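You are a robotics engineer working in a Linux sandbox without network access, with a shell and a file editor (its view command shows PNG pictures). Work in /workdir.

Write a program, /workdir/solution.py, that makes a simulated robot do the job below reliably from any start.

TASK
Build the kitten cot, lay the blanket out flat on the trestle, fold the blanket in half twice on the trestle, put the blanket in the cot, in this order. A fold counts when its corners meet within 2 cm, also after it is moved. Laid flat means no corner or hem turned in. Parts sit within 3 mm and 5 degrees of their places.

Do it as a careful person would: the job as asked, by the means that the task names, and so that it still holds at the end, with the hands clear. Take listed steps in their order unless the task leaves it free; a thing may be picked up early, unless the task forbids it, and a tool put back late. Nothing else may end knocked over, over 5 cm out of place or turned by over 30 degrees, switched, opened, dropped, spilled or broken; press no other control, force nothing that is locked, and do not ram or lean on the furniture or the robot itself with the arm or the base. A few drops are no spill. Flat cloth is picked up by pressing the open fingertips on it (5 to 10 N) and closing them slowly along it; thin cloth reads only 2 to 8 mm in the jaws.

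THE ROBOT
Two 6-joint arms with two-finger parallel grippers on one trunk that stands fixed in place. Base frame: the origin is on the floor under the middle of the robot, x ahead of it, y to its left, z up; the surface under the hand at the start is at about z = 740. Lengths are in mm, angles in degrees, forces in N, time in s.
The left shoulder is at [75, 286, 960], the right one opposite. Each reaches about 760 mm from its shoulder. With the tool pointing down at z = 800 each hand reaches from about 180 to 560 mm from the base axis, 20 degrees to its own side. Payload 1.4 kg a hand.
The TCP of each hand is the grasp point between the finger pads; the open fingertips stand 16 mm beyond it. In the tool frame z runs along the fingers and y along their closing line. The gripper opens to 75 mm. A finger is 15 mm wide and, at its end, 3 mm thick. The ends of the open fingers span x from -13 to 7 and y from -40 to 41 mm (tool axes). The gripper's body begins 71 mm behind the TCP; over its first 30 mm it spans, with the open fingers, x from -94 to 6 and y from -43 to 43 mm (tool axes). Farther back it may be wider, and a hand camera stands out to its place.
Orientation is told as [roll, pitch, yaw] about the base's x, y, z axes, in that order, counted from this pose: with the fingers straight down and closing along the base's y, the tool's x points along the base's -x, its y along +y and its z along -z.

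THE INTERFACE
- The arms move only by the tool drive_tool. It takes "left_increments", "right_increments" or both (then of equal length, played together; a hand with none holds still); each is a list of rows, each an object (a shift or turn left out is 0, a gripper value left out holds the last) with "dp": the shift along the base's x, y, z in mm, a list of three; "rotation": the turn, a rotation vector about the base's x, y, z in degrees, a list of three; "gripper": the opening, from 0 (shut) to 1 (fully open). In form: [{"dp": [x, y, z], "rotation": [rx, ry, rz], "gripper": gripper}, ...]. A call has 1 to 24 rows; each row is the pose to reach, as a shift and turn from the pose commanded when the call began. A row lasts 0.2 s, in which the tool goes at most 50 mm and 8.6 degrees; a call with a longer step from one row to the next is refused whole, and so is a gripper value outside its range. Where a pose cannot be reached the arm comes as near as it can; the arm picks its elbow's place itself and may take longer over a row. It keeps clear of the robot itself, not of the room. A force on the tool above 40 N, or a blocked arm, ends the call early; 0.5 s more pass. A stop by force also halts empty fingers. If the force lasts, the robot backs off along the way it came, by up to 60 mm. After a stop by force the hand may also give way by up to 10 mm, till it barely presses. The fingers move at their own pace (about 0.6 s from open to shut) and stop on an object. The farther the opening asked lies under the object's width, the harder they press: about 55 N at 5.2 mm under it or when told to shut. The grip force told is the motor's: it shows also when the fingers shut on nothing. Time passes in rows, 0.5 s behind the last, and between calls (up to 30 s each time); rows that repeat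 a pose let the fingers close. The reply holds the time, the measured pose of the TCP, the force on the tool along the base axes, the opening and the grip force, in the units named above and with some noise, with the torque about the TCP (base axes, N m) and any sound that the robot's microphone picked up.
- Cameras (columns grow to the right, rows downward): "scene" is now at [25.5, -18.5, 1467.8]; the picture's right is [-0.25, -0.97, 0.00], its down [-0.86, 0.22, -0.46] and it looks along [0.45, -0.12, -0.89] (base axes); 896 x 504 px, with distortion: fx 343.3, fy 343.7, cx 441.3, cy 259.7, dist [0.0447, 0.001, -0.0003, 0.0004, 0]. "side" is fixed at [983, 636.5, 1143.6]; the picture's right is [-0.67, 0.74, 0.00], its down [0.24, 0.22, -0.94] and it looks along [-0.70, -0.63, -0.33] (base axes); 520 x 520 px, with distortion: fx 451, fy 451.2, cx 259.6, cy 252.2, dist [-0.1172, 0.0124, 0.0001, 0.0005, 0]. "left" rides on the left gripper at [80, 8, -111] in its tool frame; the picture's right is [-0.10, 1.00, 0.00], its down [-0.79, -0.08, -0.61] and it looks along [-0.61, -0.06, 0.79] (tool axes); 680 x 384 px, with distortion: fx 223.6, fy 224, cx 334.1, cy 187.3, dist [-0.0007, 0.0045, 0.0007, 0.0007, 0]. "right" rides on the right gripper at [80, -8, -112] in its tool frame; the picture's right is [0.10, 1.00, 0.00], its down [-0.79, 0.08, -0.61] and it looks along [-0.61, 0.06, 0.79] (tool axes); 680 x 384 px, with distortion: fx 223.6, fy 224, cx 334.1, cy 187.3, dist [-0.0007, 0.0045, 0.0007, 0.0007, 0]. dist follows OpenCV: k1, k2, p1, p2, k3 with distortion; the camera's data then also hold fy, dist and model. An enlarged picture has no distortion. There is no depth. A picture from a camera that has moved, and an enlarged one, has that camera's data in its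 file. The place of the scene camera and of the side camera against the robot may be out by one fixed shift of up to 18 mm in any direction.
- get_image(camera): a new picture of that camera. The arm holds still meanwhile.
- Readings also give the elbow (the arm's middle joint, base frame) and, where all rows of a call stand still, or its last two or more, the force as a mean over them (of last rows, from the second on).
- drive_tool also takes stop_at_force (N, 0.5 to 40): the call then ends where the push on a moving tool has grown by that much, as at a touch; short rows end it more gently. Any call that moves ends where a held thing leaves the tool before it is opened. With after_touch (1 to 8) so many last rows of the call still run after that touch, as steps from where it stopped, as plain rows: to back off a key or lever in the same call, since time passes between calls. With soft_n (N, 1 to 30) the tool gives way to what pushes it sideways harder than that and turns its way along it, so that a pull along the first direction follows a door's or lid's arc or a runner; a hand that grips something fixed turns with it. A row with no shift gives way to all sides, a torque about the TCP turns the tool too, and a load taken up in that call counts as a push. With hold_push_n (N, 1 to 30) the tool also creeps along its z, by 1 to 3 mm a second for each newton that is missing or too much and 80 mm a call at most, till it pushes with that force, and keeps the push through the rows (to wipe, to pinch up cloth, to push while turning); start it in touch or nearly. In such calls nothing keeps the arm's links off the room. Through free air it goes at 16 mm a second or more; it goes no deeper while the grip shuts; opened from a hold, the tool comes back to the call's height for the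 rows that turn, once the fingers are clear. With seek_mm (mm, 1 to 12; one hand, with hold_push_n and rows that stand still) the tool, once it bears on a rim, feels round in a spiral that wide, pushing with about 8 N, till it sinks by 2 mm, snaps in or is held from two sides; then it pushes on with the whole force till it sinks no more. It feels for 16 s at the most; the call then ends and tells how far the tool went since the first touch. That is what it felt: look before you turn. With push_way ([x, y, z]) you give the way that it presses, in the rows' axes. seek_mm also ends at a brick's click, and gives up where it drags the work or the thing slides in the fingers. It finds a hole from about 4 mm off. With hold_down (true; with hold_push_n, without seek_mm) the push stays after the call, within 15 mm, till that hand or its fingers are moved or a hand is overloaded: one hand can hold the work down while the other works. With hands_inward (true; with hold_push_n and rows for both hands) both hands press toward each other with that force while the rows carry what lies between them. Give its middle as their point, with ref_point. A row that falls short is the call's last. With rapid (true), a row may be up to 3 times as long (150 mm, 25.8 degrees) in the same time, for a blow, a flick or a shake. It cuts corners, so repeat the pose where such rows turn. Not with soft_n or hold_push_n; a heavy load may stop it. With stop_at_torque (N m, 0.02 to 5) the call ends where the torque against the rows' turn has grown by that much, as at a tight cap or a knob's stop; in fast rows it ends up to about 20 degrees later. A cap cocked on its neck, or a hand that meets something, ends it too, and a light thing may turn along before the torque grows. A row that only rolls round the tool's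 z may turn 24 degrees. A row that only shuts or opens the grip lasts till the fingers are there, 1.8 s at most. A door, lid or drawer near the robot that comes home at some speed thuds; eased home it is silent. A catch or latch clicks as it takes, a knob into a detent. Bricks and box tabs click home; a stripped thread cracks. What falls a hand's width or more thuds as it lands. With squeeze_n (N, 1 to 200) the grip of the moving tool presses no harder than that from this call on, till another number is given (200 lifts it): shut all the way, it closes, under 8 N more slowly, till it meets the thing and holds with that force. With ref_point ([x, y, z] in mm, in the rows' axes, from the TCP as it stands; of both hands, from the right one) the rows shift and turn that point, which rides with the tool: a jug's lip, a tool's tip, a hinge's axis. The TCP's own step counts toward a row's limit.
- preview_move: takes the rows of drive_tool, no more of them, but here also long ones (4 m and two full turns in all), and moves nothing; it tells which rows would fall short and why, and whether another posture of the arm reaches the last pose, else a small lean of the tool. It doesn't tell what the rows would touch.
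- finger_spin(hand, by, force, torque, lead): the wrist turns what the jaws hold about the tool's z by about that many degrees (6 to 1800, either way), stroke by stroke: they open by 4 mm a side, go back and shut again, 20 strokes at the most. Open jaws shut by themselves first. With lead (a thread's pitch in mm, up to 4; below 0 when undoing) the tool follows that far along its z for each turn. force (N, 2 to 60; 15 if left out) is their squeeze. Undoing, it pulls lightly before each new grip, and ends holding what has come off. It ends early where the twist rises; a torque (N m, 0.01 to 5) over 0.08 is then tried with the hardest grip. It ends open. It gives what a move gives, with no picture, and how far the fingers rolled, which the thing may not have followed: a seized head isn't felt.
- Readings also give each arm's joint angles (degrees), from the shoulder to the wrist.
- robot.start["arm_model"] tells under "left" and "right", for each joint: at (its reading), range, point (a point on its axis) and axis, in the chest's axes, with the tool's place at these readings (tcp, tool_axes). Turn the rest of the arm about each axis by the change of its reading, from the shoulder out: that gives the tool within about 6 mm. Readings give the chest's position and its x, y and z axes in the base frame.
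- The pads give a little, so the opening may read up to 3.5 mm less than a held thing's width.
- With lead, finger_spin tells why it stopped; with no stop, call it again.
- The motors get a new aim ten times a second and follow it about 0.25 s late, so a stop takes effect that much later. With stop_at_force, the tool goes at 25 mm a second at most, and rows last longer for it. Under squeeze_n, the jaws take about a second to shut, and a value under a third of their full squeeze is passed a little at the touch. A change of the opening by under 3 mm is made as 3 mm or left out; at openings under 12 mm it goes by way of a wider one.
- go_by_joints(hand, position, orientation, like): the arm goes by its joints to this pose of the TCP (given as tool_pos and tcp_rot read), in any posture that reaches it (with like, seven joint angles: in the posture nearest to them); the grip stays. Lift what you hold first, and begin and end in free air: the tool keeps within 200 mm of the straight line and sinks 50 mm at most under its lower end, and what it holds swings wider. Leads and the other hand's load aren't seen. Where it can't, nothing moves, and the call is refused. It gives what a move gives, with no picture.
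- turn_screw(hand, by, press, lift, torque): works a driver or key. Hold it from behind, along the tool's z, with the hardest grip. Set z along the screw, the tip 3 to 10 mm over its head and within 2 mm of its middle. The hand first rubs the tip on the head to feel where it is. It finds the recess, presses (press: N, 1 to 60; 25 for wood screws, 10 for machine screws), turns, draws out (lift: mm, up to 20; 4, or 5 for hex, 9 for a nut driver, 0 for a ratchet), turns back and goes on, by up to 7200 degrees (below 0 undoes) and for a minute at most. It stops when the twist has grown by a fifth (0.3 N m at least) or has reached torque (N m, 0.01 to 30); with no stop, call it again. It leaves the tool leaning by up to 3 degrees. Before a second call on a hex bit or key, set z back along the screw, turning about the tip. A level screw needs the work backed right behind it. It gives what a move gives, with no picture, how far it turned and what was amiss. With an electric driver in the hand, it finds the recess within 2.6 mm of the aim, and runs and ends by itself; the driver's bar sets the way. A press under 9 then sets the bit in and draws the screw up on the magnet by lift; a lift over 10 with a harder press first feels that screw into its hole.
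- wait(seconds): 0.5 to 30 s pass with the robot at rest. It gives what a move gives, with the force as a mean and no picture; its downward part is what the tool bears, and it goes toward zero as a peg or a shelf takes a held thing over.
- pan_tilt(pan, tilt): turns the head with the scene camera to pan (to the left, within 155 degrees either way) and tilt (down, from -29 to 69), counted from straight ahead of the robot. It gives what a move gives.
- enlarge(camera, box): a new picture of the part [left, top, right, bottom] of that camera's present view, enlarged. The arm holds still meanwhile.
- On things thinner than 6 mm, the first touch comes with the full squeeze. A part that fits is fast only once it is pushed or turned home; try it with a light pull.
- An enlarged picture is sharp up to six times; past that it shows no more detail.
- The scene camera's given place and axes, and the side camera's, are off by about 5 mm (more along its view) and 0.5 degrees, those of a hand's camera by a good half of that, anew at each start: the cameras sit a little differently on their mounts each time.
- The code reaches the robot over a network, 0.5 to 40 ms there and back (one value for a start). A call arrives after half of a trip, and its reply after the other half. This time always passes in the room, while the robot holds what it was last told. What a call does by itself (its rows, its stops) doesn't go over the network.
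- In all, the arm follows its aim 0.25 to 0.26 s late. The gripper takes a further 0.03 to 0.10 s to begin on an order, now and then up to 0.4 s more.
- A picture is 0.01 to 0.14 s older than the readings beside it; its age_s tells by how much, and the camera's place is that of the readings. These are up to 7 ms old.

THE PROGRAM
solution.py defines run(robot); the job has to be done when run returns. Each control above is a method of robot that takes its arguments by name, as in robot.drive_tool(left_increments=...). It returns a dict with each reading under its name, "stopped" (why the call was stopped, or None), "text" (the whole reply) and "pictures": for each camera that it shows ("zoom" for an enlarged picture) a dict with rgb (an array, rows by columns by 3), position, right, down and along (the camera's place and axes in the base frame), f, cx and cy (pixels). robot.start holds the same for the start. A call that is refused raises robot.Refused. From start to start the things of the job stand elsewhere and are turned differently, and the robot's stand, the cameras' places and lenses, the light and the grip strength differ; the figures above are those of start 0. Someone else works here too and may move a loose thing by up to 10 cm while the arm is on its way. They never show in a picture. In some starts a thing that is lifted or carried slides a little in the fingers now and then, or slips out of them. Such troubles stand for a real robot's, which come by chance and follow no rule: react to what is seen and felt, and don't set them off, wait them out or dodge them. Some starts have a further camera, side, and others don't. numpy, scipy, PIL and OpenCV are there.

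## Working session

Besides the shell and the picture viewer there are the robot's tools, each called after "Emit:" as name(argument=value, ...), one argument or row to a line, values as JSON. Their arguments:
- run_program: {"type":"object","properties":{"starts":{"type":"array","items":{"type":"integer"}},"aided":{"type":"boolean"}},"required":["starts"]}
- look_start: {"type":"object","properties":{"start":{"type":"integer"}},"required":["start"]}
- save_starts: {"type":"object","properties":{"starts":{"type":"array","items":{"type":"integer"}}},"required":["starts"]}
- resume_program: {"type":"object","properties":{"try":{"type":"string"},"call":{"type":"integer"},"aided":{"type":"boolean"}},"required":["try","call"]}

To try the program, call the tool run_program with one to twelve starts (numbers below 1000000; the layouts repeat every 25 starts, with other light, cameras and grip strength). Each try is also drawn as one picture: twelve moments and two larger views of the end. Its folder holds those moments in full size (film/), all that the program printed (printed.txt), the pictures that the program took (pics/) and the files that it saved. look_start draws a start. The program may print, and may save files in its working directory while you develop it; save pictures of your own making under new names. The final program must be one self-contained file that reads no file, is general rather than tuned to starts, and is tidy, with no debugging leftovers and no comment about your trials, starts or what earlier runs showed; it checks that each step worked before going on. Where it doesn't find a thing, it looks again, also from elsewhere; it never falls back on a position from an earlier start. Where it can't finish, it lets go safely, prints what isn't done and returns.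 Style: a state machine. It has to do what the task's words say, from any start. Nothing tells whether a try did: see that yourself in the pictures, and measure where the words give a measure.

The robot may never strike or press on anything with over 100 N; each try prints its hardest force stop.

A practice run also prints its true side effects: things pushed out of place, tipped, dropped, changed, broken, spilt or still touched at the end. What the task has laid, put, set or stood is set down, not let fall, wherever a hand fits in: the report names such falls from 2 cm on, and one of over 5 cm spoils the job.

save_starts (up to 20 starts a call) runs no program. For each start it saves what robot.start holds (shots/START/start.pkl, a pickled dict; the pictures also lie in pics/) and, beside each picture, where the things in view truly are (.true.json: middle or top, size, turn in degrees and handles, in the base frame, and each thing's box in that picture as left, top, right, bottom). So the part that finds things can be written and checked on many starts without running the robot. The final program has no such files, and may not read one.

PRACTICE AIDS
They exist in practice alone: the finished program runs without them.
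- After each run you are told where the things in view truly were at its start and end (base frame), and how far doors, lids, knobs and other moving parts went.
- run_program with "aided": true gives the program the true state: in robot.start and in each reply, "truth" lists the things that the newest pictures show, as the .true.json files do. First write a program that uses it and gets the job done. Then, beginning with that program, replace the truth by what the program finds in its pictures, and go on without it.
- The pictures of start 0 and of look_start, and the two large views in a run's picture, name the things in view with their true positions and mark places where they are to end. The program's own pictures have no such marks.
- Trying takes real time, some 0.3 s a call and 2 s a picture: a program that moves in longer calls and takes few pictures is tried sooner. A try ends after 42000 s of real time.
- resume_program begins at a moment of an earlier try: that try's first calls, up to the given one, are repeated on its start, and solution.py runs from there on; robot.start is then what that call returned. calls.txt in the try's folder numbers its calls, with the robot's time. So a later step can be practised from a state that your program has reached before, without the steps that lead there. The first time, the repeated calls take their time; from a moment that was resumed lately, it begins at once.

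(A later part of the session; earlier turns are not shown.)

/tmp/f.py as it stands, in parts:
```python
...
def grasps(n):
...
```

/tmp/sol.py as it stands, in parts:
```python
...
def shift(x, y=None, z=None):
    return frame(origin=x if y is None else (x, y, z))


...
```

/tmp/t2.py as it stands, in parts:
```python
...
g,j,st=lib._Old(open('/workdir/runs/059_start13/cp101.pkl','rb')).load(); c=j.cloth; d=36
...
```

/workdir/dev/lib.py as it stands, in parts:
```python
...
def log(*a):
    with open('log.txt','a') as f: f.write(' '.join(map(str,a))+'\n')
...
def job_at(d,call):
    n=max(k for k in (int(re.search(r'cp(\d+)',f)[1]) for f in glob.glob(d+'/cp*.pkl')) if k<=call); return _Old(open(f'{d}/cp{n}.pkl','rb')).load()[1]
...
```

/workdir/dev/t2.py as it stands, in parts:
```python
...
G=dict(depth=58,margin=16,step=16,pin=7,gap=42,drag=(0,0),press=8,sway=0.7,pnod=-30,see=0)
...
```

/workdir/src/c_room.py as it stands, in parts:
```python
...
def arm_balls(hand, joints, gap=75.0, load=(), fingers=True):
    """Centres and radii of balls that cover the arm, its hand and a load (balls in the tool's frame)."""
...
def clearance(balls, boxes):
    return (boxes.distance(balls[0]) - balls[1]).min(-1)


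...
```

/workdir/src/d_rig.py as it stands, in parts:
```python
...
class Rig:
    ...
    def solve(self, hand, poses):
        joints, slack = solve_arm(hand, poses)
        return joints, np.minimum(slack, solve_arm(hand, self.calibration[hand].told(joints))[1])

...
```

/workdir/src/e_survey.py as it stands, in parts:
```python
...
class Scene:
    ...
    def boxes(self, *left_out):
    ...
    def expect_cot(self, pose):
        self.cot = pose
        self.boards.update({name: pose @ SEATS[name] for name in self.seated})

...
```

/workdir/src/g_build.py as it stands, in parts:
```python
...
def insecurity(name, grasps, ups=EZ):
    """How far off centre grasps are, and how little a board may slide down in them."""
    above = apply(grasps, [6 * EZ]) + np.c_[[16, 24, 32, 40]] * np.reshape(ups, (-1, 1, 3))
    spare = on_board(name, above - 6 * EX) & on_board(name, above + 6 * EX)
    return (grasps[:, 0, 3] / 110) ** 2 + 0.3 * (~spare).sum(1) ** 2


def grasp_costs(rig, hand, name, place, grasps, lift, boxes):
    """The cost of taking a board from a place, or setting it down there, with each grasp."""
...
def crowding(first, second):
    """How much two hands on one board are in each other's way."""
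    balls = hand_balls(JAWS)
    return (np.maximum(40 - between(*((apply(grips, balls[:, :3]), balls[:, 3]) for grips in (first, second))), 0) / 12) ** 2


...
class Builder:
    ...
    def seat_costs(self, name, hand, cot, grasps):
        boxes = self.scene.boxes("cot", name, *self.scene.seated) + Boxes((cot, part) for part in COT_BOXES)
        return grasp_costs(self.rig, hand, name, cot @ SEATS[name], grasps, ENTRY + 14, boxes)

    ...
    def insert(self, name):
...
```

View /tmp/m.png

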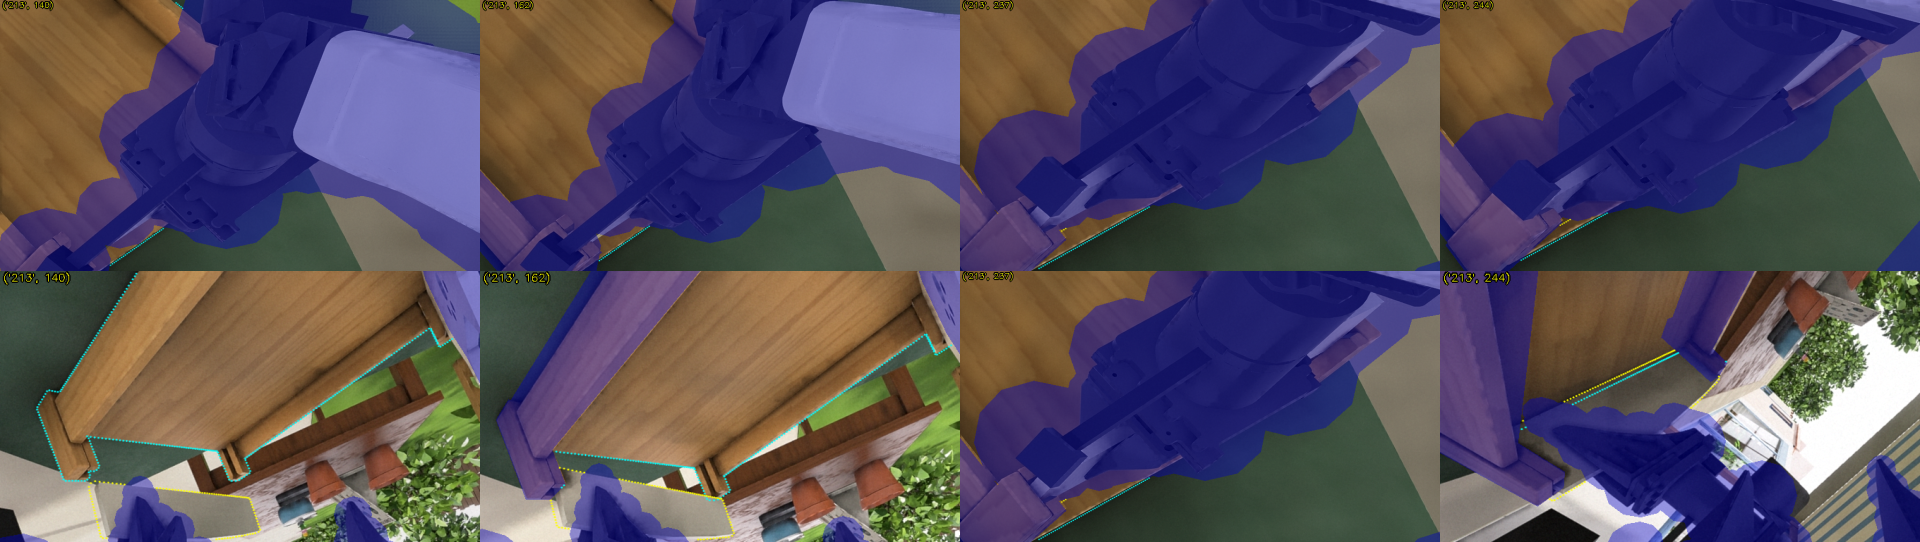

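```bash
cd /workdir; cat > /tmp/a.py <<'EOF'
import sys; sys.path.insert(0,'/workdir/dev')
from lib import *
ds=lambda g:f"({g[0,3]:.0f},{g[2,3]:.0f},{np.degrees(np.arctan2(g[0,2],-g[2,2])):.0f},{int(g[1,1]>0)})"
for d in sorted(glob.glob('runs/126_*')+glob.glob('runs/121_start1[01][368]')):
  for l in open(d+'/log.txt'):
    if '] fetch ' in l:
        n=int(l[1:].split()[0]); name=l.split()[4]; j=job_at(d,n); b,sc=j.builder,j.scene; sc.expect_cot(job_at(d,n+14).scene.cot); G=b.grasps[name]
        R={h:grasp_costs(j.rig,h,name,sc.boards[name],G,50,sc.boxes(name)) for h in HANDS}; out=[]
        for h in HANDS:
            o=R[OTHER[h]]; i=np.argsort(o)[:80]; t=np.minimum(R[h],(o[i,None]+2*crowding(G[i,None],G[None])).min(0)); s=b.seat_costs(name,h,sc.cot,G)
            if np.isfinite(s.min()): k=np.argmin(s+t); out.append(f"{h} t.min {t.min():.1f} {(t+insecurity(name,G)).min():.1f} s4 {np.sort(s)[3]:.1f} s+t {np.sort(s+t)[[0,3]]} {ds(G[k])} {s[k]:.1f}")
        print(d[-3:],name[0],l.split()[6],*out)
j=job_at('runs/126_start202',119); b=j.builder; P_=j.scene.cot@SEATS['footboard']@b.grip; ps=np.array([P_,shift(71*EZ)@P_,P_@STAND_OFF]); q,s=j.rig.solve('right',ps); print(q,s,clearance(arm_balls('right',q,34),j.scene.boxes()))
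EOF
time python3 /tmp/a.py
```

```text
103 h 11.54 left t.min 0.8 1.5 s4 0.9 s+t [inf inf] (-120,22,96,1) inf
103 f 6.08 left t.min 0.9 1.4 s4 0.8 s+t [inf inf] (-120,22,96,1) inf right t.min 0.9 1.6 s4 0.3 s+t [2.1 2.2] (-75,31,24,1) 0.5
106 h 11.40 left t.min 0.8 1.5 s4 0.5 s+t [inf inf] (-120,22,96,1) inf
106 f 6.08 left t.min 0.9 1.5 s4 3.5 s+t [inf inf] (-120,22,96,1) inf right t.min 0.9 1.6 s4 0.5 s+t [2.2 2.7] (-90,31,24,1) 1.0
108 h 1.43 left t.min 0.3 0.6 s4 1.3 s+t [1.4 2.3] (-90,67,60,1) 0.7
108 f 1.48 left t.min 0.9 1.4 s4 1.1 s+t [1.5 2.9] (-45,40,36,1) 0.5 right t.min 0.9 1.2 s4 0.2 s+t [2.2 2.7] (-90,31,24,1) 1.0
116 h 6.72 left t.min 0.5 0.9 s4 1.9 s+t [inf inf] (-120,22,96,1) inf right t.min 0.5 0.8 s4 0.6 s+t [3.3 3.5] (-75,85,60,0) 1.8
116 f 9.15 right t.min 0.9 1.6 s4 0.0 s+t [6.8 9.4] (75,40,-12,1) 1.0
118 h 17.84 right t.min 0.3 0.6 s4 0.6 s+t [18.3 29.9] (-90,49,60,1) 1.8
118 f 4.82 right t.min 1.0 1.3 s4 0.0 s+t [1.4 1.7] (45,31,0,1) 0.2
200 h 7.22 right t.min 0.8 1.1 s4 0.9 s+t [3.6 4.2] (-75,76,48,0) 2.0
200 f 6.19 right t.min 0.9 1.6 s4 0.0 s+t [2.4 3.2] (-90,31,24,1) 1.2
201 h 6.70 right t.min 0.4 0.7 s4 0.6 s+t [3.3 3.9] (-90,49,60,1) 1.8
201 f 4.97 right t.min 1.0 1.4 s4 0.0 s+t [1.5 1.9] (60,31,0,1) 0.3
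202 h 5.43 right t.min 0.5 0.8 s4 0.7 s+t [2.2 2.4] (-90,67,72,1) 0.7
202 f 7.55 right t.min 1.0 1.7 s4 0.0 s+t [3.7 4.7] (-105,31,24,1) 1.8
204 h 7.09 right t.min 0.3 0.6 s4 0.5 s+t [3.8 4.4] (-90,49,72,1) 1.5
205 h 6.99 right t.min 0.5 0.8 s4 1.4 s+t [3.5 5.3] (-105,49,48,1) 1.9
205 f 6.09 left t.min 1.0 1.4 s4 inf s+t [inf inf] (-120,22,96,1) inf right t.min 1.0 1.7 s4 0.0 s+t [2.2 3.3] (75,40,-12,1) 1.0
207 h 6.04 right t.min 0.8 1.1 s4 0.5 s+t [2.6 2.7] (-90,58,60,1) 0.8
207 f 17.76 right t.min 1.1 1.7 s4 0.0 s+t [15.5 25.4] (-105,49,0,1) 4.0
209 h 5.47 right t.min 0.8 1.1 s4 0.5 s+t [2.  2.1] (-75,67,60,1) 0.5
209 f 6.26 right t.min 0.9 1.6 s4 0.0 s+t [2.2 2.7] (-90,31,24,1) 1.0
210 h 8.38 right t.min 0.3 0.6 s4 0.5 s+t [4.4 6.8] (-105,49,48,1) 1.9
210 f 5.67 right t.min 1.0 1.6 s4 0.0 s+t [1.9 2.2] (60,31,0,1) 0.3
211 h 3.49 right t.min 0.3 0.6 s4 1.1 s+t [3.5 6.1] (-90,67,72,1) 1.1
211 f 4.79 right t.min 1.0 1.3 s4 0.0 s+t [1.4 1.7] (45,31,0,1) 0.2
212 h 7.02 right t.min 0.5 0.8 s4 1.8 s+t [4.2 4.6] (-90,58,60,1) 2.4
212 f 1.74 right t.min 1.0 1.7 s4 0.0 s+t [1.7 3.9] (-60,40,36,1) 0.6
213 h 7.94 right t.min 0.8 1.1 s4 2.6 s+t [3.8 4.4] (-75,85,60,0) 2.3
213 f 7.08 right t.min 1.1 1.7 s4 0.0 s+t [2.9 3.6] (-90,31,24,1) 1.0
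214 h 5.29 right t.min 0.5 0.8 s4 0.5 s+t [2.5 3.2] (-90,58,60,1) 0.7
214 f 7.96 right t.min 1.0 1.7 s4 0.0 s+t [3.7 4.5] (-105,31,24,1) 1.8
[[-42.4  13.6 143.2 -17.2 -25.2 -26.4]
 [-42.4   0.5 136.4   2.7 -25.2 -26.4]
 [-35.4  -4.3 146.7  -0.  -29.6 -32.6]] [31.8 38.6 28.3] [-2.1 58.6 55.6]
real	0m50.706s
user	0m40.444s
sys	0m9.613s
```

```bash
cd /workdir && cp -r src bak/src_u && wc -l src/*.py && cat src/g_build.py
```

```text
   207 src/a_base.py
   222 src/b_shapes.py
    79 src/c_room.py
   256 src/d_rig.py
   461 src/e_survey.py
   114 src/f_reach.py
   487 src/g_build.py
   388 src/h_cloth.py
   290 src/i_fold.py
   218 src/j_job.py
  2722 total


# ---------------------------------------------------------------- building the cot

ENTRY = POST_TOP - COT_FLOOR
FEET = block((-138, 138), (-SLOT_Y, SLOT_Y), [0])
FOOT_ENDS = block((-BOARD_HALF, BOARD_HALF), [0], [0])
FOOT_MARKS = block((-134, -80, 80, 134), [0], (0, 40))
JAWS, STAND_OFF = 34.0, shift(-70 * EZ)


def plate_grasps(xs, zs, tilts):
    """Tool poses that close on the faces of an upright plate, in the plate's frame."""
    x, z, tilt, flip = np.array(list(itertools.product(xs, zs, tilts, (0, 180))), float).T
    return frame(about(1, np.radians(tilt)) @ DOWN @ about(2, np.radians(flip)), np.c_[x, 0 * x, z])


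RIBS, RIB_GRASPS = 28.0, RACK_SLOT["footboard"] @ plate_grasps([0], [6], range(-50, 51, 10)) @ shift(-TIP)


def on_board(name, points):
    flat = points.reshape(-1, 3)[:, ::2]
    hulls = [cv2.convexHull(part[:, ::2].astype(np.float32))[:, 0] for part in BOARDS[name]]
    return np.any([within(hull, flat) for hull in hulls], 0).reshape(points.shape[:-1])


def board_points(name, step):
    points = block(np.linspace(-130, 130, round(260 / step) + 1), [0], np.arange(4, 150, step))
    return points[on_board(name, points)]


def board_grasps(name):
    """The grasps that have the pads on a board and keep its edge off the palm."""
    grasps = plate_grasps(range(-120, 121, 15), range(22, 135, 9), range(-96, 97, 12))
    pads = apply(grasps, [(6, 0, 17), (-6, 0, 17), (6, 0, -8), (-14, 0, -8)])
    grasps = grasps[(on_board(name, pads) & ((norm(pads - PAW) > 22) | (name != "headboard"))).all(1)]
    x, _, z = np.moveaxis((board_points(name, 7) - grasps[:, None, :3, 3]) @ grasps[:, :3, :3], -1, 0)
    return grasps[(z > np.where((x > -112) & (x < 22), -42, -85)).all(1)]


def strain(rig, hand, poses, boxes, opening=JAWS, margin=2.0):
    """How near tool poses are to the arm's limits and to obstacles; infinite where they can't be taken."""
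    joints, slack = rig.solve(hand, poses)
    costs, fits = np.full(slack.shape, np.inf), slack > 3
    room = clearance(arm_balls(hand, joints[fits], opening), boxes) - margin
    costs[fits] = np.where(room > 0, (np.maximum(14 - slack[fits], 0) / 6) ** 2 + (np.maximum(10 - room, 0) / 8) ** 2, np.inf)
    return costs


def insecurity(name, grasps, ups=EZ):
    """How far off centre grasps are, and how little a board may slide down in them."""
    above = apply(grasps, [6 * EZ]) + np.c_[[16, 24, 32, 40]] * np.reshape(ups, (-1, 1, 3))
    spare = on_board(name, above - 6 * EX) & on_board(name, above + 6 * EX)
    return (grasps[:, 0, 3] / 110) ** 2 + 0.3 * (~spare).sum(1) ** 2


def grasp_costs(rig, hand, name, place, grasps, lift, boxes):
    """The cost of taking a board from a place, or setting it down there, with each grasp."""
    poses = np.array([place @ grasps, shift(lift * EZ) @ place @ grasps, place @ grasps @ STAND_OFF])
    costs = np.full(len(grasps), np.inf)
    fits = (solve_arm(hand, poses)[1] > 3).all(0)
    costs[fits] = strain(rig, hand, poses[:, fits], boxes).max(0) + insecurity(name, grasps[fits])
    return costs


def astray(poses, place, marks=FEET):
    """How far any of a thing's marks is from where it would be in a place."""
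    return norm(apply(poses, marks) - apply(place, marks)).max(-1)


def drags(rng, count, longest):
    """Random pulls on the cot's rails: where each takes hold, and the cot's poses as it slides."""
    holds = np.c_[rng.choice([-141.5, 141.5], count), np.clip(rng.uniform(-200, 200, count), -130, 130), np.full(count, 50)]
    pulls = about(2, rng.uniform(0, 2 * np.pi, count))[..., 0] * longest / 4 * np.sqrt(rng.random((count, 1)))
    angles = np.cross(holds, pulls)[:, 2] / 195 ** 2
    step = frame(about(2, angles / 2)) @ frame(about(2, angles / 2), pulls)
    return holds, np.stack([np.linalg.matrix_power(step, k) for k in range(5)], 1)


def nudge(leaflet, table):
    """Where along its foot the leaflet is pushed to set it back a little and square it up, and its pose then."""
    far, gyration = 35.0, 225.0
    at = np.clip(-leaflet[:3, 0] @ table[:3, 0] * gyration ** 2 / far, -170, 170)
    return at, leaflet @ frame(about(2, at * far / gyration ** 2), (0, 80 + far, 0)) @ shift(-80 * EY)


def tilted(end, push, low, high, sway=(0, 0)):
    """A board's pose from its seat: pushed toward one end; that end and the other so high over the posts and so far aside."""
    slopes = np.degrees(end * np.array([0, high - low, sway[0] - sway[1]]) / BOARD_HALF / 2)
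    return frame(turn(slopes), (end * push, np.mean(sway), ENTRY + (low + high) / 2))


def crowding(first, second):
    """How much two hands on one board are in each other's way."""
    balls = hand_balls(JAWS)
    return (np.maximum(40 - between(*((apply(grips, balls[:, :3]), balls[:, 3]) for grips in (first, second))), 0) / 12) ** 2


def draw_lots(rng, costs, count):
    weights = np.exp(costs.min() - costs)
    return rng.choice(len(costs), count, p=weights / weights.sum())


class Builder:
    """Takes the boards from the rack, passes them from hand to hand and slides them into the cot's posts."""

    def __init__(self, rig, scene):
        self.rig, self.scene, self.rng = rig, scene, np.random.default_rng(0)
        self.grasps = {name: board_grasps(name) for name in BOARDS}
        self.holder = self.grip = self.spared = None
        self.placed = False

    def approach(self, hand, pose, opening=JAWS):
        self.rig.travel({hand: pose @ STAND_OFF}, self.scene.boxes(), {hand: opening})

    def take(self, hand, pose, thickness=9.5):
        """Moves the open fingers over a board, a rail or ribs and closes them; tells whether they hold it."""
        rig = self.rig
        rig.move({hand: pose @ STAND_OFF}, bias=rig.sag([hand]), rows=2, more=True)
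        rig.move({hand: pose}, pace=0.5)
        rig.settle([hand], 2.5, 2)
        rig.stay([hand], {hand: 0})
        trace("took", hand, rig.gap(hand), (inverse(pose) @ rig.pose(hand))[:3, 3])
        if abs(rig.gap(hand) - thickness) < 5.5:
            return True
        self.release(hand)
        return False

    def release(self, hand):
        rig = self.rig
        rig.move({hand: rig.pose(hand)}, bias=unbiased([hand]), more=True)
        rig.stay([hand], {hand: max(JAWS, rig.gap(hand) + 18)}, more=True)
        rig.load[hand] = ()
        rig.move({hand: rig.goal[hand] @ STAND_OFF})

    def free_for_cot(self, poses, margin):
        """Which poses have the cot on the trestle and clear of the other things."""
        scene = self.scene
        around = scene.boxes("cot", "table", *scene.seated)
        rim = np.concatenate([COT_RIM] + [apply(SEATS[name], part[::2]) for name in scene.seated for part in BOARDS[name]])
        brink = np.clip(astray(poses, scene.cot) / 4, 12, 36)[..., None, None]
        return (scene.on_table(apply(poses, FEET), brink).all(-1)
                & (around.distance(apply(poses, rim)).min(-1) > min(around.distance(apply(scene.cot, rim)).min(), margin)))

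    def steer_cot(self, goal, tolerance):
        """Slides the cot to a pose in as many pulls as it takes; a pull turns it by about a degree in 5 mm at most."""
        def way_left(cot):
            far, turned = norm(cot[:2, 3] - goal[:2, 3]), 5 * abs(wrap(heading(cot[:3, 0]) - heading(goal[:3, 0])))
            return max(far, turned) + 0.3 * min(far, turned)

        for pulls in range(7):
            trace("astray", astray(self.scene.cot, goal))
            if astray(self.scene.cot, goal) < tolerance + 3 * pulls:
                return
            self.drag_cot(lambda cot: way_left(cot) / 20, 8000, min(1.3 * way_left(self.scene.cot), 260))
        raise Trouble("the cot does not go where it is to be")

    def drag_cot(self, cost_of, count, longest=100):
        """Slides the cot by a rail to the pose of least cost that one pull can bring it to."""
        rig, scene = self.rig, self.scene
        holds, slides = drags(self.rng, count, longest)
        fits = self.free_for_cot(scene.cot @ slides[:, 1:], 8).all(1) & (scene.body.distance(apply(scene.cot, holds)) > 85)
        if self.spared is not None:
            fits &= norm(holds - self.spared) > 150
        holds, slides, best = holds[fits], slides[fits], (np.inf, None, None)
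        costs = np.array([cost_of(end) for end in scene.cot @ slides[:, -1]])
        for i, hand in itertools.product(np.argsort(costs)[:600], set(HANDS) - {self.holder}):
            if costs[i] >= best[0]:
                break
            grasps = frame(turn(EZ, 90), holds[i]) @ plate_grasps([0], [0], range(-60, 61, 10))
            poses = scene.cot @ slides[i][:, None] @ grasps
            digging = poses[0, :, :3, 2] @ unit(poses[-1, 0, :3, 3] - poses[0, 0, :3, 3])
            strains = (strain(rig, hand, poses[0], scene.boxes("blanket"), margin=0)
                       + strain(rig, hand, np.r_[poses, poses @ STAND_OFF], scene.boxes("cot", "blanket", *scene.seated)).max(0)
                       + (1 + grasps[:, 2, 2]) + 20 * np.maximum(digging, 0) ** 2)
            if costs[i] + 0.3 * strains.min() < best[0]:
                best = costs[i] + 0.3 * strains.min(), hand, poses[:, np.argmin(strains)]
        cost, hand, poses = best
        if not np.isfinite(cost):
            raise Trouble("the cot can't be brought within reach")
        goal = poses[-1] @ inverse(poses[0]) @ scene.cot
        trace("drag", hand, cost, poses[0, :3, 3], poses[0, :3, 2], "to", goal[:3, 3], heading(goal[:3, 0]))
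        scene.make_way(hand, poses)
        self.approach(hand, poses[0])
        before = scene.cot
        scene.find_cot()
        if apart(before, scene.cot)[0] < 5 and self.take(hand, poses[0]):
            try:
                rig.move({hand: poses[1:]}, pace=0.25)
                rig.settle([hand], 4, 2)
            finally:
                scene.expect_cot(poses[np.argmin(norm(tip(poses) - tip(rig.pose(hand))))] @ inverse(poses[0]) @ scene.cot)
            self.release(hand)
        scene.find_cot()

    def slide_rack(self, goals):
        """Slides the empty rack, by a pair of its ribs, to the first of some poses that is within reach."""
        rig, scene = self.rig, self.scene
        for goal, hand in itertools.product(goals, HANDS):
            poses = np.array([scene.rack, goal])[:, None] @ RIB_GRASPS
            strains = strain(rig, hand, np.r_[poses, poses @ STAND_OFF], scene.boxes("rack", "blanket", *BOARDS), 50).max(0) + RIB_GRASPS[:, 2, 2]
            if strains.min() < 2:
                trace("slide rack", hand, goal[:3, 3], heading(goal[:3, 0]))
                scene.make_way(hand, poses[:, np.argmin(strains)])
                self.approach(hand, poses[0, np.argmin(strains)], RIBS + 20)
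                if self.take(hand, poses[0, np.argmin(strains)], RIBS):
                    rig.move({hand: poses[1, np.argmin(strains)]}, pace=0.4)
                    scene.rack = goal
                    self.release(hand)
                return scene.find_empty_rack()
        raise Trouble("the rack is out of reach")

    def nudge_leaflet(self):
        """Pushes the leaflet back by its foot, if a hand reaches it."""
        rig, scene = self.rig, self.scene
        at, goal = nudge(scene.leaflet, scene.table)
        points = [*apply(scene.leaflet, [(at, -25, 100), (at, -15, 32)]), *apply(goal, [(at, 10, 32), (at, -40, 100)])]
        stations, boxes = [Station(point, 0, care=(0, 0.2, 0.2), margin=2, give=0) for point in points], scene.boxes("leaflet", "blanket")
        _, paths, _ = min((plan_paths(rig, {hand: stations}, boxes) for hand in HANDS), key=lambda plan: plan[0])
        for hand, path in paths.items():
            trace("nudge", hand, at, scene.leaflet[:3, 3], goal[:3, 3], heading(goal[:3, 0]))
            scene.make_way(hand, path)
            rig.travel({hand: path[0]}, scene.boxes(), {hand: 0}, more=True)
            rig.move({hand: path[1]})
            rig.settle([hand], 4, 1)
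            scene.leaflet = goal
            rig.move({hand: path[2]}, pace=0.15, more=True)
            rig.move({hand: path[3]})
            scene.rest(which=2)
            rig.look()
            scene.find_leaflet()

    def seat_costs(self, name, hand, cot, grasps):
        boxes = self.scene.boxes("cot", name, *self.scene.seated) + Boxes((cot, part) for part in COT_BOXES)
        return grasp_costs(self.rig, hand, name, cot @ SEATS[name], grasps, ENTRY + 14, boxes)

    def bring_within_reach(self, name):
        def reach(cot):
            cramped = max(64 - scene.body.distance(apply(cot @ SEATS[name], FOOT_MARKS + 90 * EZ)).min(), 0) / 8
            return cramped + min(np.sort(self.seat_costs(name, hand, cot, self.grasps[name]))[3] for hand in HANDS)

        scene = self.scene
        for allowed in (1.8, 2.6, 3.0, 3.5, 4.5):
            trace("reach", reach(scene.cot))
            if reach(scene.cot) < allowed:
                return
            self.drag_cot(lambda cot: reach(cot) + astray(cot, scene.cot) / 200,
                          300 if np.isfinite(reach(scene.cot)) else 1500)
        raise Trouble("the posts stay out of reach")

    def meeting_costs(self, name, places, grips):
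        """How awkward it is for both hands to hold a board in each of these poses."""
        scene, eye = self.scene, self.rig.view.eye
        solved = {hand: self.rig.solve(hand, places @ [grip, grip @ STAND_OFF]) for hand, grip in grips.items()}
        slack = np.min([slack for _, slack in solved.values()], (0, 1))
        fits = np.flatnonzero(slack > 6)[:1500]
        costs, places = np.full(len(places), np.inf), places[fits]
        balls = [arm_balls(hand, solved[hand][0][0, fits], JAWS) for hand in HANDS]
        points, boxes = apply(places, board_points(name, 45)), scene.boxes()
        backed = [arm_balls(hand, solved[hand][0][1, fits], JAWS) for hand in reversed(HANDS)]
        room = np.min([between(*balls), *map(between, balls, backed), boxes.distance(points).min(1)]
                      + [clearance(b, boxes) for b in balls + backed], 0)
        behind = eye + (points - eye) * (eye[2] - TABLE_Z) / (eye[2] - points[..., 2:])
        seen = ((np.minimum(*(sight(eye, behind, b) for b in balls)) > 5) & (behind[..., 0] > 220)
                & scene.on_table(behind) & (scene.boxes("table", "cot", "blanket").distance(behind) > 20))
        facing = np.abs((places[:, :3, 1] * unit(places[:, :3, 3] - eye)).sum(1))
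        costs[fits] = ((np.maximum(40 - room, 0) / 12) ** 2 + (np.maximum(22 - slack[fits], 0) / 8) ** 2
                       + 3 * (1 - seen.mean(1)) + 4 * np.maximum(0.45 - facing, 0) + 1 - places[:, 2, 2]
                       + 0.5 * (1 - places[:, :3, 0] @ scene.cot[:3, 0])
                       + 0.5 * sum(insecurity(name, grip[fits], places[:, 2, :3]) for grip in grips.values()))
        return costs

    def meeting(self, name, hand, grips, costs):
        """The best way to pass a board on: its cost, the giver's grip, the board's pose and the taker's grip."""
        cot, rng, count, grasps = self.scene.cot, self.rng, 40000, self.grasps[name]
        ends = self.seat_costs(name, OTHER[hand], cot, grasps)
        if ends.min() > max(4.5, self.seat_costs(name, hand, cot, grasps).min()):
            wanted = self.meeting(name, OTHER[hand], grasps, 3 * insecurity(name, grasps))[1]
            ends = 8 + (norm(apply(grasps, HAND_MARKS) - apply(wanted, HAND_MARKS)).max(1) / 30) ** 2
        i, j = np.unique([draw_lots(rng, costs / 5, 20000), draw_lots(rng, ends / 5, 20000)], axis=1)
        costs = costs[i] + ends[j]
        pairs = draw_lots(rng, costs + crowding(grips[i], grasps[j]), count)
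        draws = rng.uniform((240, -250, 860, -35, -35, -180), (460, 250, 1020, 35, 35, 180), (count, 6))
        for spread in (1.0, 0.6, 0.3, 0.0):
            places = frame(Rotation.from_euler("xyz", draws[:, 3:], True).as_matrix(), draws[:, :3])
            totals = costs[pairs] + self.meeting_costs(name, places, {hand: grips[i[pairs]], OTHER[hand]: grasps[j[pairs]]})
            best = np.repeat(np.argsort(totals)[:40], 25)
            pairs, draws = pairs[best], draws[best] + spread * rng.normal(0, (30, 30, 20, 8, 8, 10), (len(best), 6))
        return totals[best[0]], grips[i[pairs[0]]], places[best[0]], grasps[j[pairs[0]]]

    def hold(self, name, hand, grip):
        self.holder, self.grip = hand, grip
        points = apply(inverse(grip), board_points(name, 28))
        self.rig.load[hand] = np.c_[points, np.full(len(points), 8)]

    def watch(self, name, lookout=None):
        """Measures how the board sits in the hand."""
        rig, hand = self.rig, self.holder
        if rig.gap(hand) < 4:
            raise Trouble("the %s slipped out" % name)
        guess = rig.pose(hand) @ inverse(self.grip)
        pose = self.scene.see_board(name, guess, ((0.5, 6, 0.5), (10, 1.5, 10)), lookout)
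        if pose is not None:
            grip = inverse(pose) @ rig.pose(hand)
            if ((pose - guess) @ self.grip)[2, 3] < 10 and abs(grip[1, 3]) < 11:
                self.hold(name, hand, grip)

    def fetch(self, name):
        rig, scene, grasps, options = self.rig, self.scene, self.grasps[name], []
        place = scene.boards[name]
        lift = 50 if place[2, 3] < TABLE_Z + 18 else TABLE_Z + POST_TOP + 20 - place[2, 3]
        for hand in HANDS:
            costs = grasp_costs(rig, hand, name, place, grasps, lift, scene.boxes(name))
            if np.isfinite(costs).any():
                direct = costs + self.seat_costs(name, hand, scene.cot, grasps)
                cost, grip, _, _ = self.meeting(name, hand, grasps, costs)
                options += [(direct.min(), hand, grasps[np.argmin(direct)]), (cost + 1, hand, grip)]
        cost, hand, grip = min(options, key=lambda option: option[0], default=(np.inf, None, None))
        if not np.isfinite(cost):
            raise Trouble("the %s is out of reach" % name)
        trace("fetch", name, hand, cost, grip[:3, 3], grip[:3, 2])
        scene.make_way(hand, [place @ grip])
        self.approach(hand, place @ grip)
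        seen = scene.see_board(name, place, ((1, 0.3, 3), (10, 10, 1)))
        if (seen is not None and apart(seen, place)[0] > 12) or not self.take(hand, place @ grip):
            raise Trouble("the %s is not where it was" % name)
        del scene.boards[name]
        self.placed = False
        self.hold(name, hand, inverse(place) @ rig.pose(hand))
        rig.move({hand: shift(lift * EZ) @ rig.goal[hand]}, pace=0.25, bias={hand: rig.bias[hand] + rig.lean(hand, 2 * EZ)})
        self.watch(name)

    def can_insert(self, name):
        return self.seat_costs(name, self.holder, self.scene.cot, self.grip[None])[0] < 7

    def pass_on(self, name):
        rig, scene, giver, taker = self.rig, self.scene, self.holder, OTHER[self.holder]
        cost, _, place, grip = self.meeting(name, giver, self.grip[None], np.zeros(1))
        if cost > 25:
            raise Trouble("the hands can't meet")
        trace("meeting", cost, place[:3, 3], place[:3, 0], place[:3, 2], grip[:3, 3], grip[:3, 2])
        scene.make_way(giver, [place @ self.grip])
        rig.travel({giver: place @ self.grip}, scene.boxes())
        self.watch(name)
        rig.move({giver: place @ self.grip}, bias=rig.sag([giver]))
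        self.approach(taker, place @ grip)
        self.watch(name)
        place = rig.pose(giver) @ inverse(self.grip)
        if not self.take(taker, place @ grip):
            raise Trouble("the other hand missed the %s" % name)
        self.hold(name, taker, self.grip @ inverse(rig.pose(giver)) @ rig.pose(taker))
        self.release(giver)
        scene.rest([giver], 2)

    def feet(self, name):
        """How far the two ends of the held board's foot are from their places, in the cot's axes."""
        pose = inverse(self.scene.cot @ SEATS[name]) @ self.rig.pose(self.holder) @ inverse(self.grip)
        return apply(pose, FOOT_ENDS) - FOOT_ENDS

    def post_lookout(self, name):
        """Puts the free hand where its camera sees the foot of the held board and both posts."""
        rig, scene, hand = self.rig, self.scene, OTHER[self.holder]
        seat, view = scene.cot @ SEATS[name], rig.hand_views[hand]
        marks = apply(seat, FOOT_MARKS * (1, 1, 2) + ENTRY * EZ)
        fingers = hand_balls(75.0)[len(HAND_BALLS):]
        open_view = (~shade(view, (fingers[:, :3], fingers[:, 3]), 4)).view(np.uint8)
        joints = self.rng.uniform((-45, -10, 25, -70, -70, -100), (45, 85, 140, 75, 70, 100), (60000, 6))
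        joints[:, 0] += heading(seat[:3, 3] - ARM_BASE[hand])
        tools = tool_pose(hand, joints)
        eyes = apply(tools, [view.eye])
        ways = unit(apply(inverse(seat), eyes[:, 0]) - ENTRY * EZ)
        pixels = view.pixels((marks - tools[:, None, :3, 3]) @ tools[:, :3, :3])
        costs = (norm(eyes[:, 0] - seat[:3, 3]) / 250 + 12 * np.maximum(0.65 - np.abs(ways[:, 1]), 0) ** 2
                 + 10 * (ways[:, 2] - 0.38) ** 2 + 20 * (tools[:, 2, 3] < TABLE_Z + 90)
                 + 20 * ~view.shows(pixels, 60).all(1) + 12 * (1 - sample(open_view, pixels).mean(1))
                 + 2 * (norm(eyes[:, 0] - apply(rig.goal[hand], view.eye)) < 70))
        fits = np.argsort(costs)[:800]
        joints, eyes, costs = joints[fits], eyes[fits], costs[fits]
        own = arm_balls(hand, joints)
        room, seen = clearance(own, scene.boxes()), sight(eyes, marks, own)
        for height in (0, ENTRY + 25):
            posture = solve_arm(self.holder, seat @ shift(height * EZ) @ self.grip)[0]
            room = np.minimum(room, between(own, arm_balls(self.holder, posture, JAWS, rig.load[self.holder])) - 25)
            seen = np.minimum(seen, sight(eyes, marks, arm_balls(self.holder, posture, 9)))
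        costs += (np.maximum(50 - room, 0) / 12) ** 2 + 6 * (seen < 6).mean(1)
        trace("lookout", costs.min(), apply(inverse(seat), eyes[np.argmin(costs), 0]), room[np.argmin(costs)], seen[np.argmin(costs)].min())
        rig.travel({hand: tool_pose(hand, joints[np.argmin(costs)])}, scene.boxes(), {hand: 75})

    def bring(self, name, poses, **options):
        """Moves the held board through poses that are given from its seat."""
        self.rig.move({self.holder: self.scene.cot @ SEATS[name] @ poses @ self.grip}, **options)

    def line_up(self, name, end, push, low, high):
        """Brings the board to a pose over the slots as exactly as the soft joints allow."""
        rig, hand, pose = self.rig, self.holder, tilted(end, push, low, high)
        self.bring(name, pose, pace=0.3)
        self.watch(name, OTHER[hand])
        for _ in range(4):
            self.bring(name, pose, bias=rig.sag([hand], 0.7))
            trace("feet", self.feet(name).ravel())
            if (np.abs(self.feet(name) + FOOT_ENDS - apply(pose, FOOT_ENDS)) < (2.5, 1.7, 4)).all():
                break

    def slide_in(self, name):
        """Sets first one end of the board into its slot, then the other, and lowers it; tells whether it is down."""
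        rig, hand, aim = self.rig, self.holder, 0.0
        wiggle = np.c_[np.linspace(0, 1, 12), 4.5 * np.sin(np.arange(1, 13) * np.pi / 2)]
        for attempt in range(8):
            if attempt > 1:
                self.scene.find_cot()
            back, aside = self.rng.uniform((4, -3), (11, 3)) if attempt > 2 else (6, 0)
            self.watch(name, OTHER[hand])
            feet = self.feet(name)
            inside = feet[:, 2] < ENTRY - 10
            trace("state", feet.ravel(), board=name)
            if (np.abs(feet[inside, :2]) > (11, 6)).any():
                self.bring(name, tilted(1, 0, 20, 20), pace=0.3)
            elif feet[:, 2].max() < 8:
                return True
            elif inside.all():
                for height in (feet[:, 2].min() - 12, 4, -2, -4):
                    if self.feet(name)[:, 2].max() > 4:
                        self.bring(name, shift(max(height, -4) * EZ), pace=0.15, bias=rig.sag([hand], 0.5))
            elif inside.any():
                end = 1 if inside[1] else -1
                self.line_up(name, end, 1, -24, 8)
                self.bring(name, [tilted(end, 4, -26, 4 - 32 * share, (0, aside + sway)) for share, sway in wiggle], rows=14)
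            else:
                end = 1 if (self.grip[0, 3] > 20) == (attempt < 4) else -1
                back += 5 * (attempt > 0 and end * feet[0, 0] > 3)
                aim = np.clip(aim - 0.7 * feet[(end + 1) // 2, 1] + aside, -4, 4) * (attempt > 0)
                self.line_up(name, end, -back, 8, 40)
                self.bring(name, [tilted(end, back * (share - 1), 4 - 28 * share, 36 - 26 * share, (aim + sway, aim + sway))
                                  for share, sway in wiggle], rows=14)
        return False

    def insert(self, name):
        rig, scene, hand = self.rig, self.scene, self.holder
        scene.make_way(hand, [scene.cot @ SEATS[name] @ self.grip])
        rig.travel({hand: scene.cot @ SEATS[name] @ tilted(1, 0, 40, 40) @ self.grip}, scene.boxes())
        scene.find_cot()
        rig.stay([hand], bias=rig.sag([hand]), more=True)
        self.post_lookout(name)
        if not self.slide_in(name):
            raise Trouble("the %s does not go into the posts" % name)
        self.holder, self.placed, scene.boards[name] = None, True, scene.cot @ SEATS[name]
        scene.rest([OTHER[hand]], 2)
        self.release(hand)

    def check_seat(self, name):
        scene = self.scene
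        scene.step_aside(HANDS, apply(scene.boards[name], board_points(name, 45)))
        scene.find_cot()
        seat = scene.cot @ SEATS[name]
        pose = scene.see_board(name, seat, ((0.5, 5, 0.3), (2, 0.7, 10)))
        if pose is None:
            raise Trouble("the %s is not in its posts" % name)
        scene.boards[name] = pose
        trace("seat", *apart(pose, seat), board=name)
        if np.less(apart(pose, seat), (12, 3.5)).all():
            scene.seated.append(name)
            scene.boards[name], self.placed = seat, False

    def back_off(self):
        """Frees the hands that hold no board, and lifts a held board clear of the posts."""
        rig = self.rig
        if self.holder and rig.gap(self.holder) < 4:
            self.holder = None
        for hand in sorted(HANDS, key=lambda hand: hand == self.holder):
            with contextlib.suppress(Trouble):
                if hand == self.holder:
                    low = apply(rig.pose(hand), rig.load[hand][:, :3])[:, 2].min()
                    rig.move({hand: shift(max(TABLE_Z + POST_TOP + 30 - low, 0) * EZ) @ rig.pose(hand)}, {hand: 0}, pace=0.3)
                elif rig.gap(hand) < JAWS + 5:
                    self.release(hand)

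    def put_back(self, name):
        """Stands the held board in the rack again."""
        rig, hand = self.rig, self.holder
        poses = self.scene.rack @ RACK_SLOT[name] @ frame(about(2, np.array([0, np.pi]))) @ self.grip
        pose = poses[np.argmax(rig.solve(hand, poses)[1])]
        with contextlib.suppress(Trouble):
            self.scene.make_way(hand, [pose])
            rig.travel({hand: shift(50 * EZ) @ pose}, self.scene.boxes())
            rig.settle([hand])
            rig.move({hand: pose}, pace=0.2)
        self.release(hand)
```

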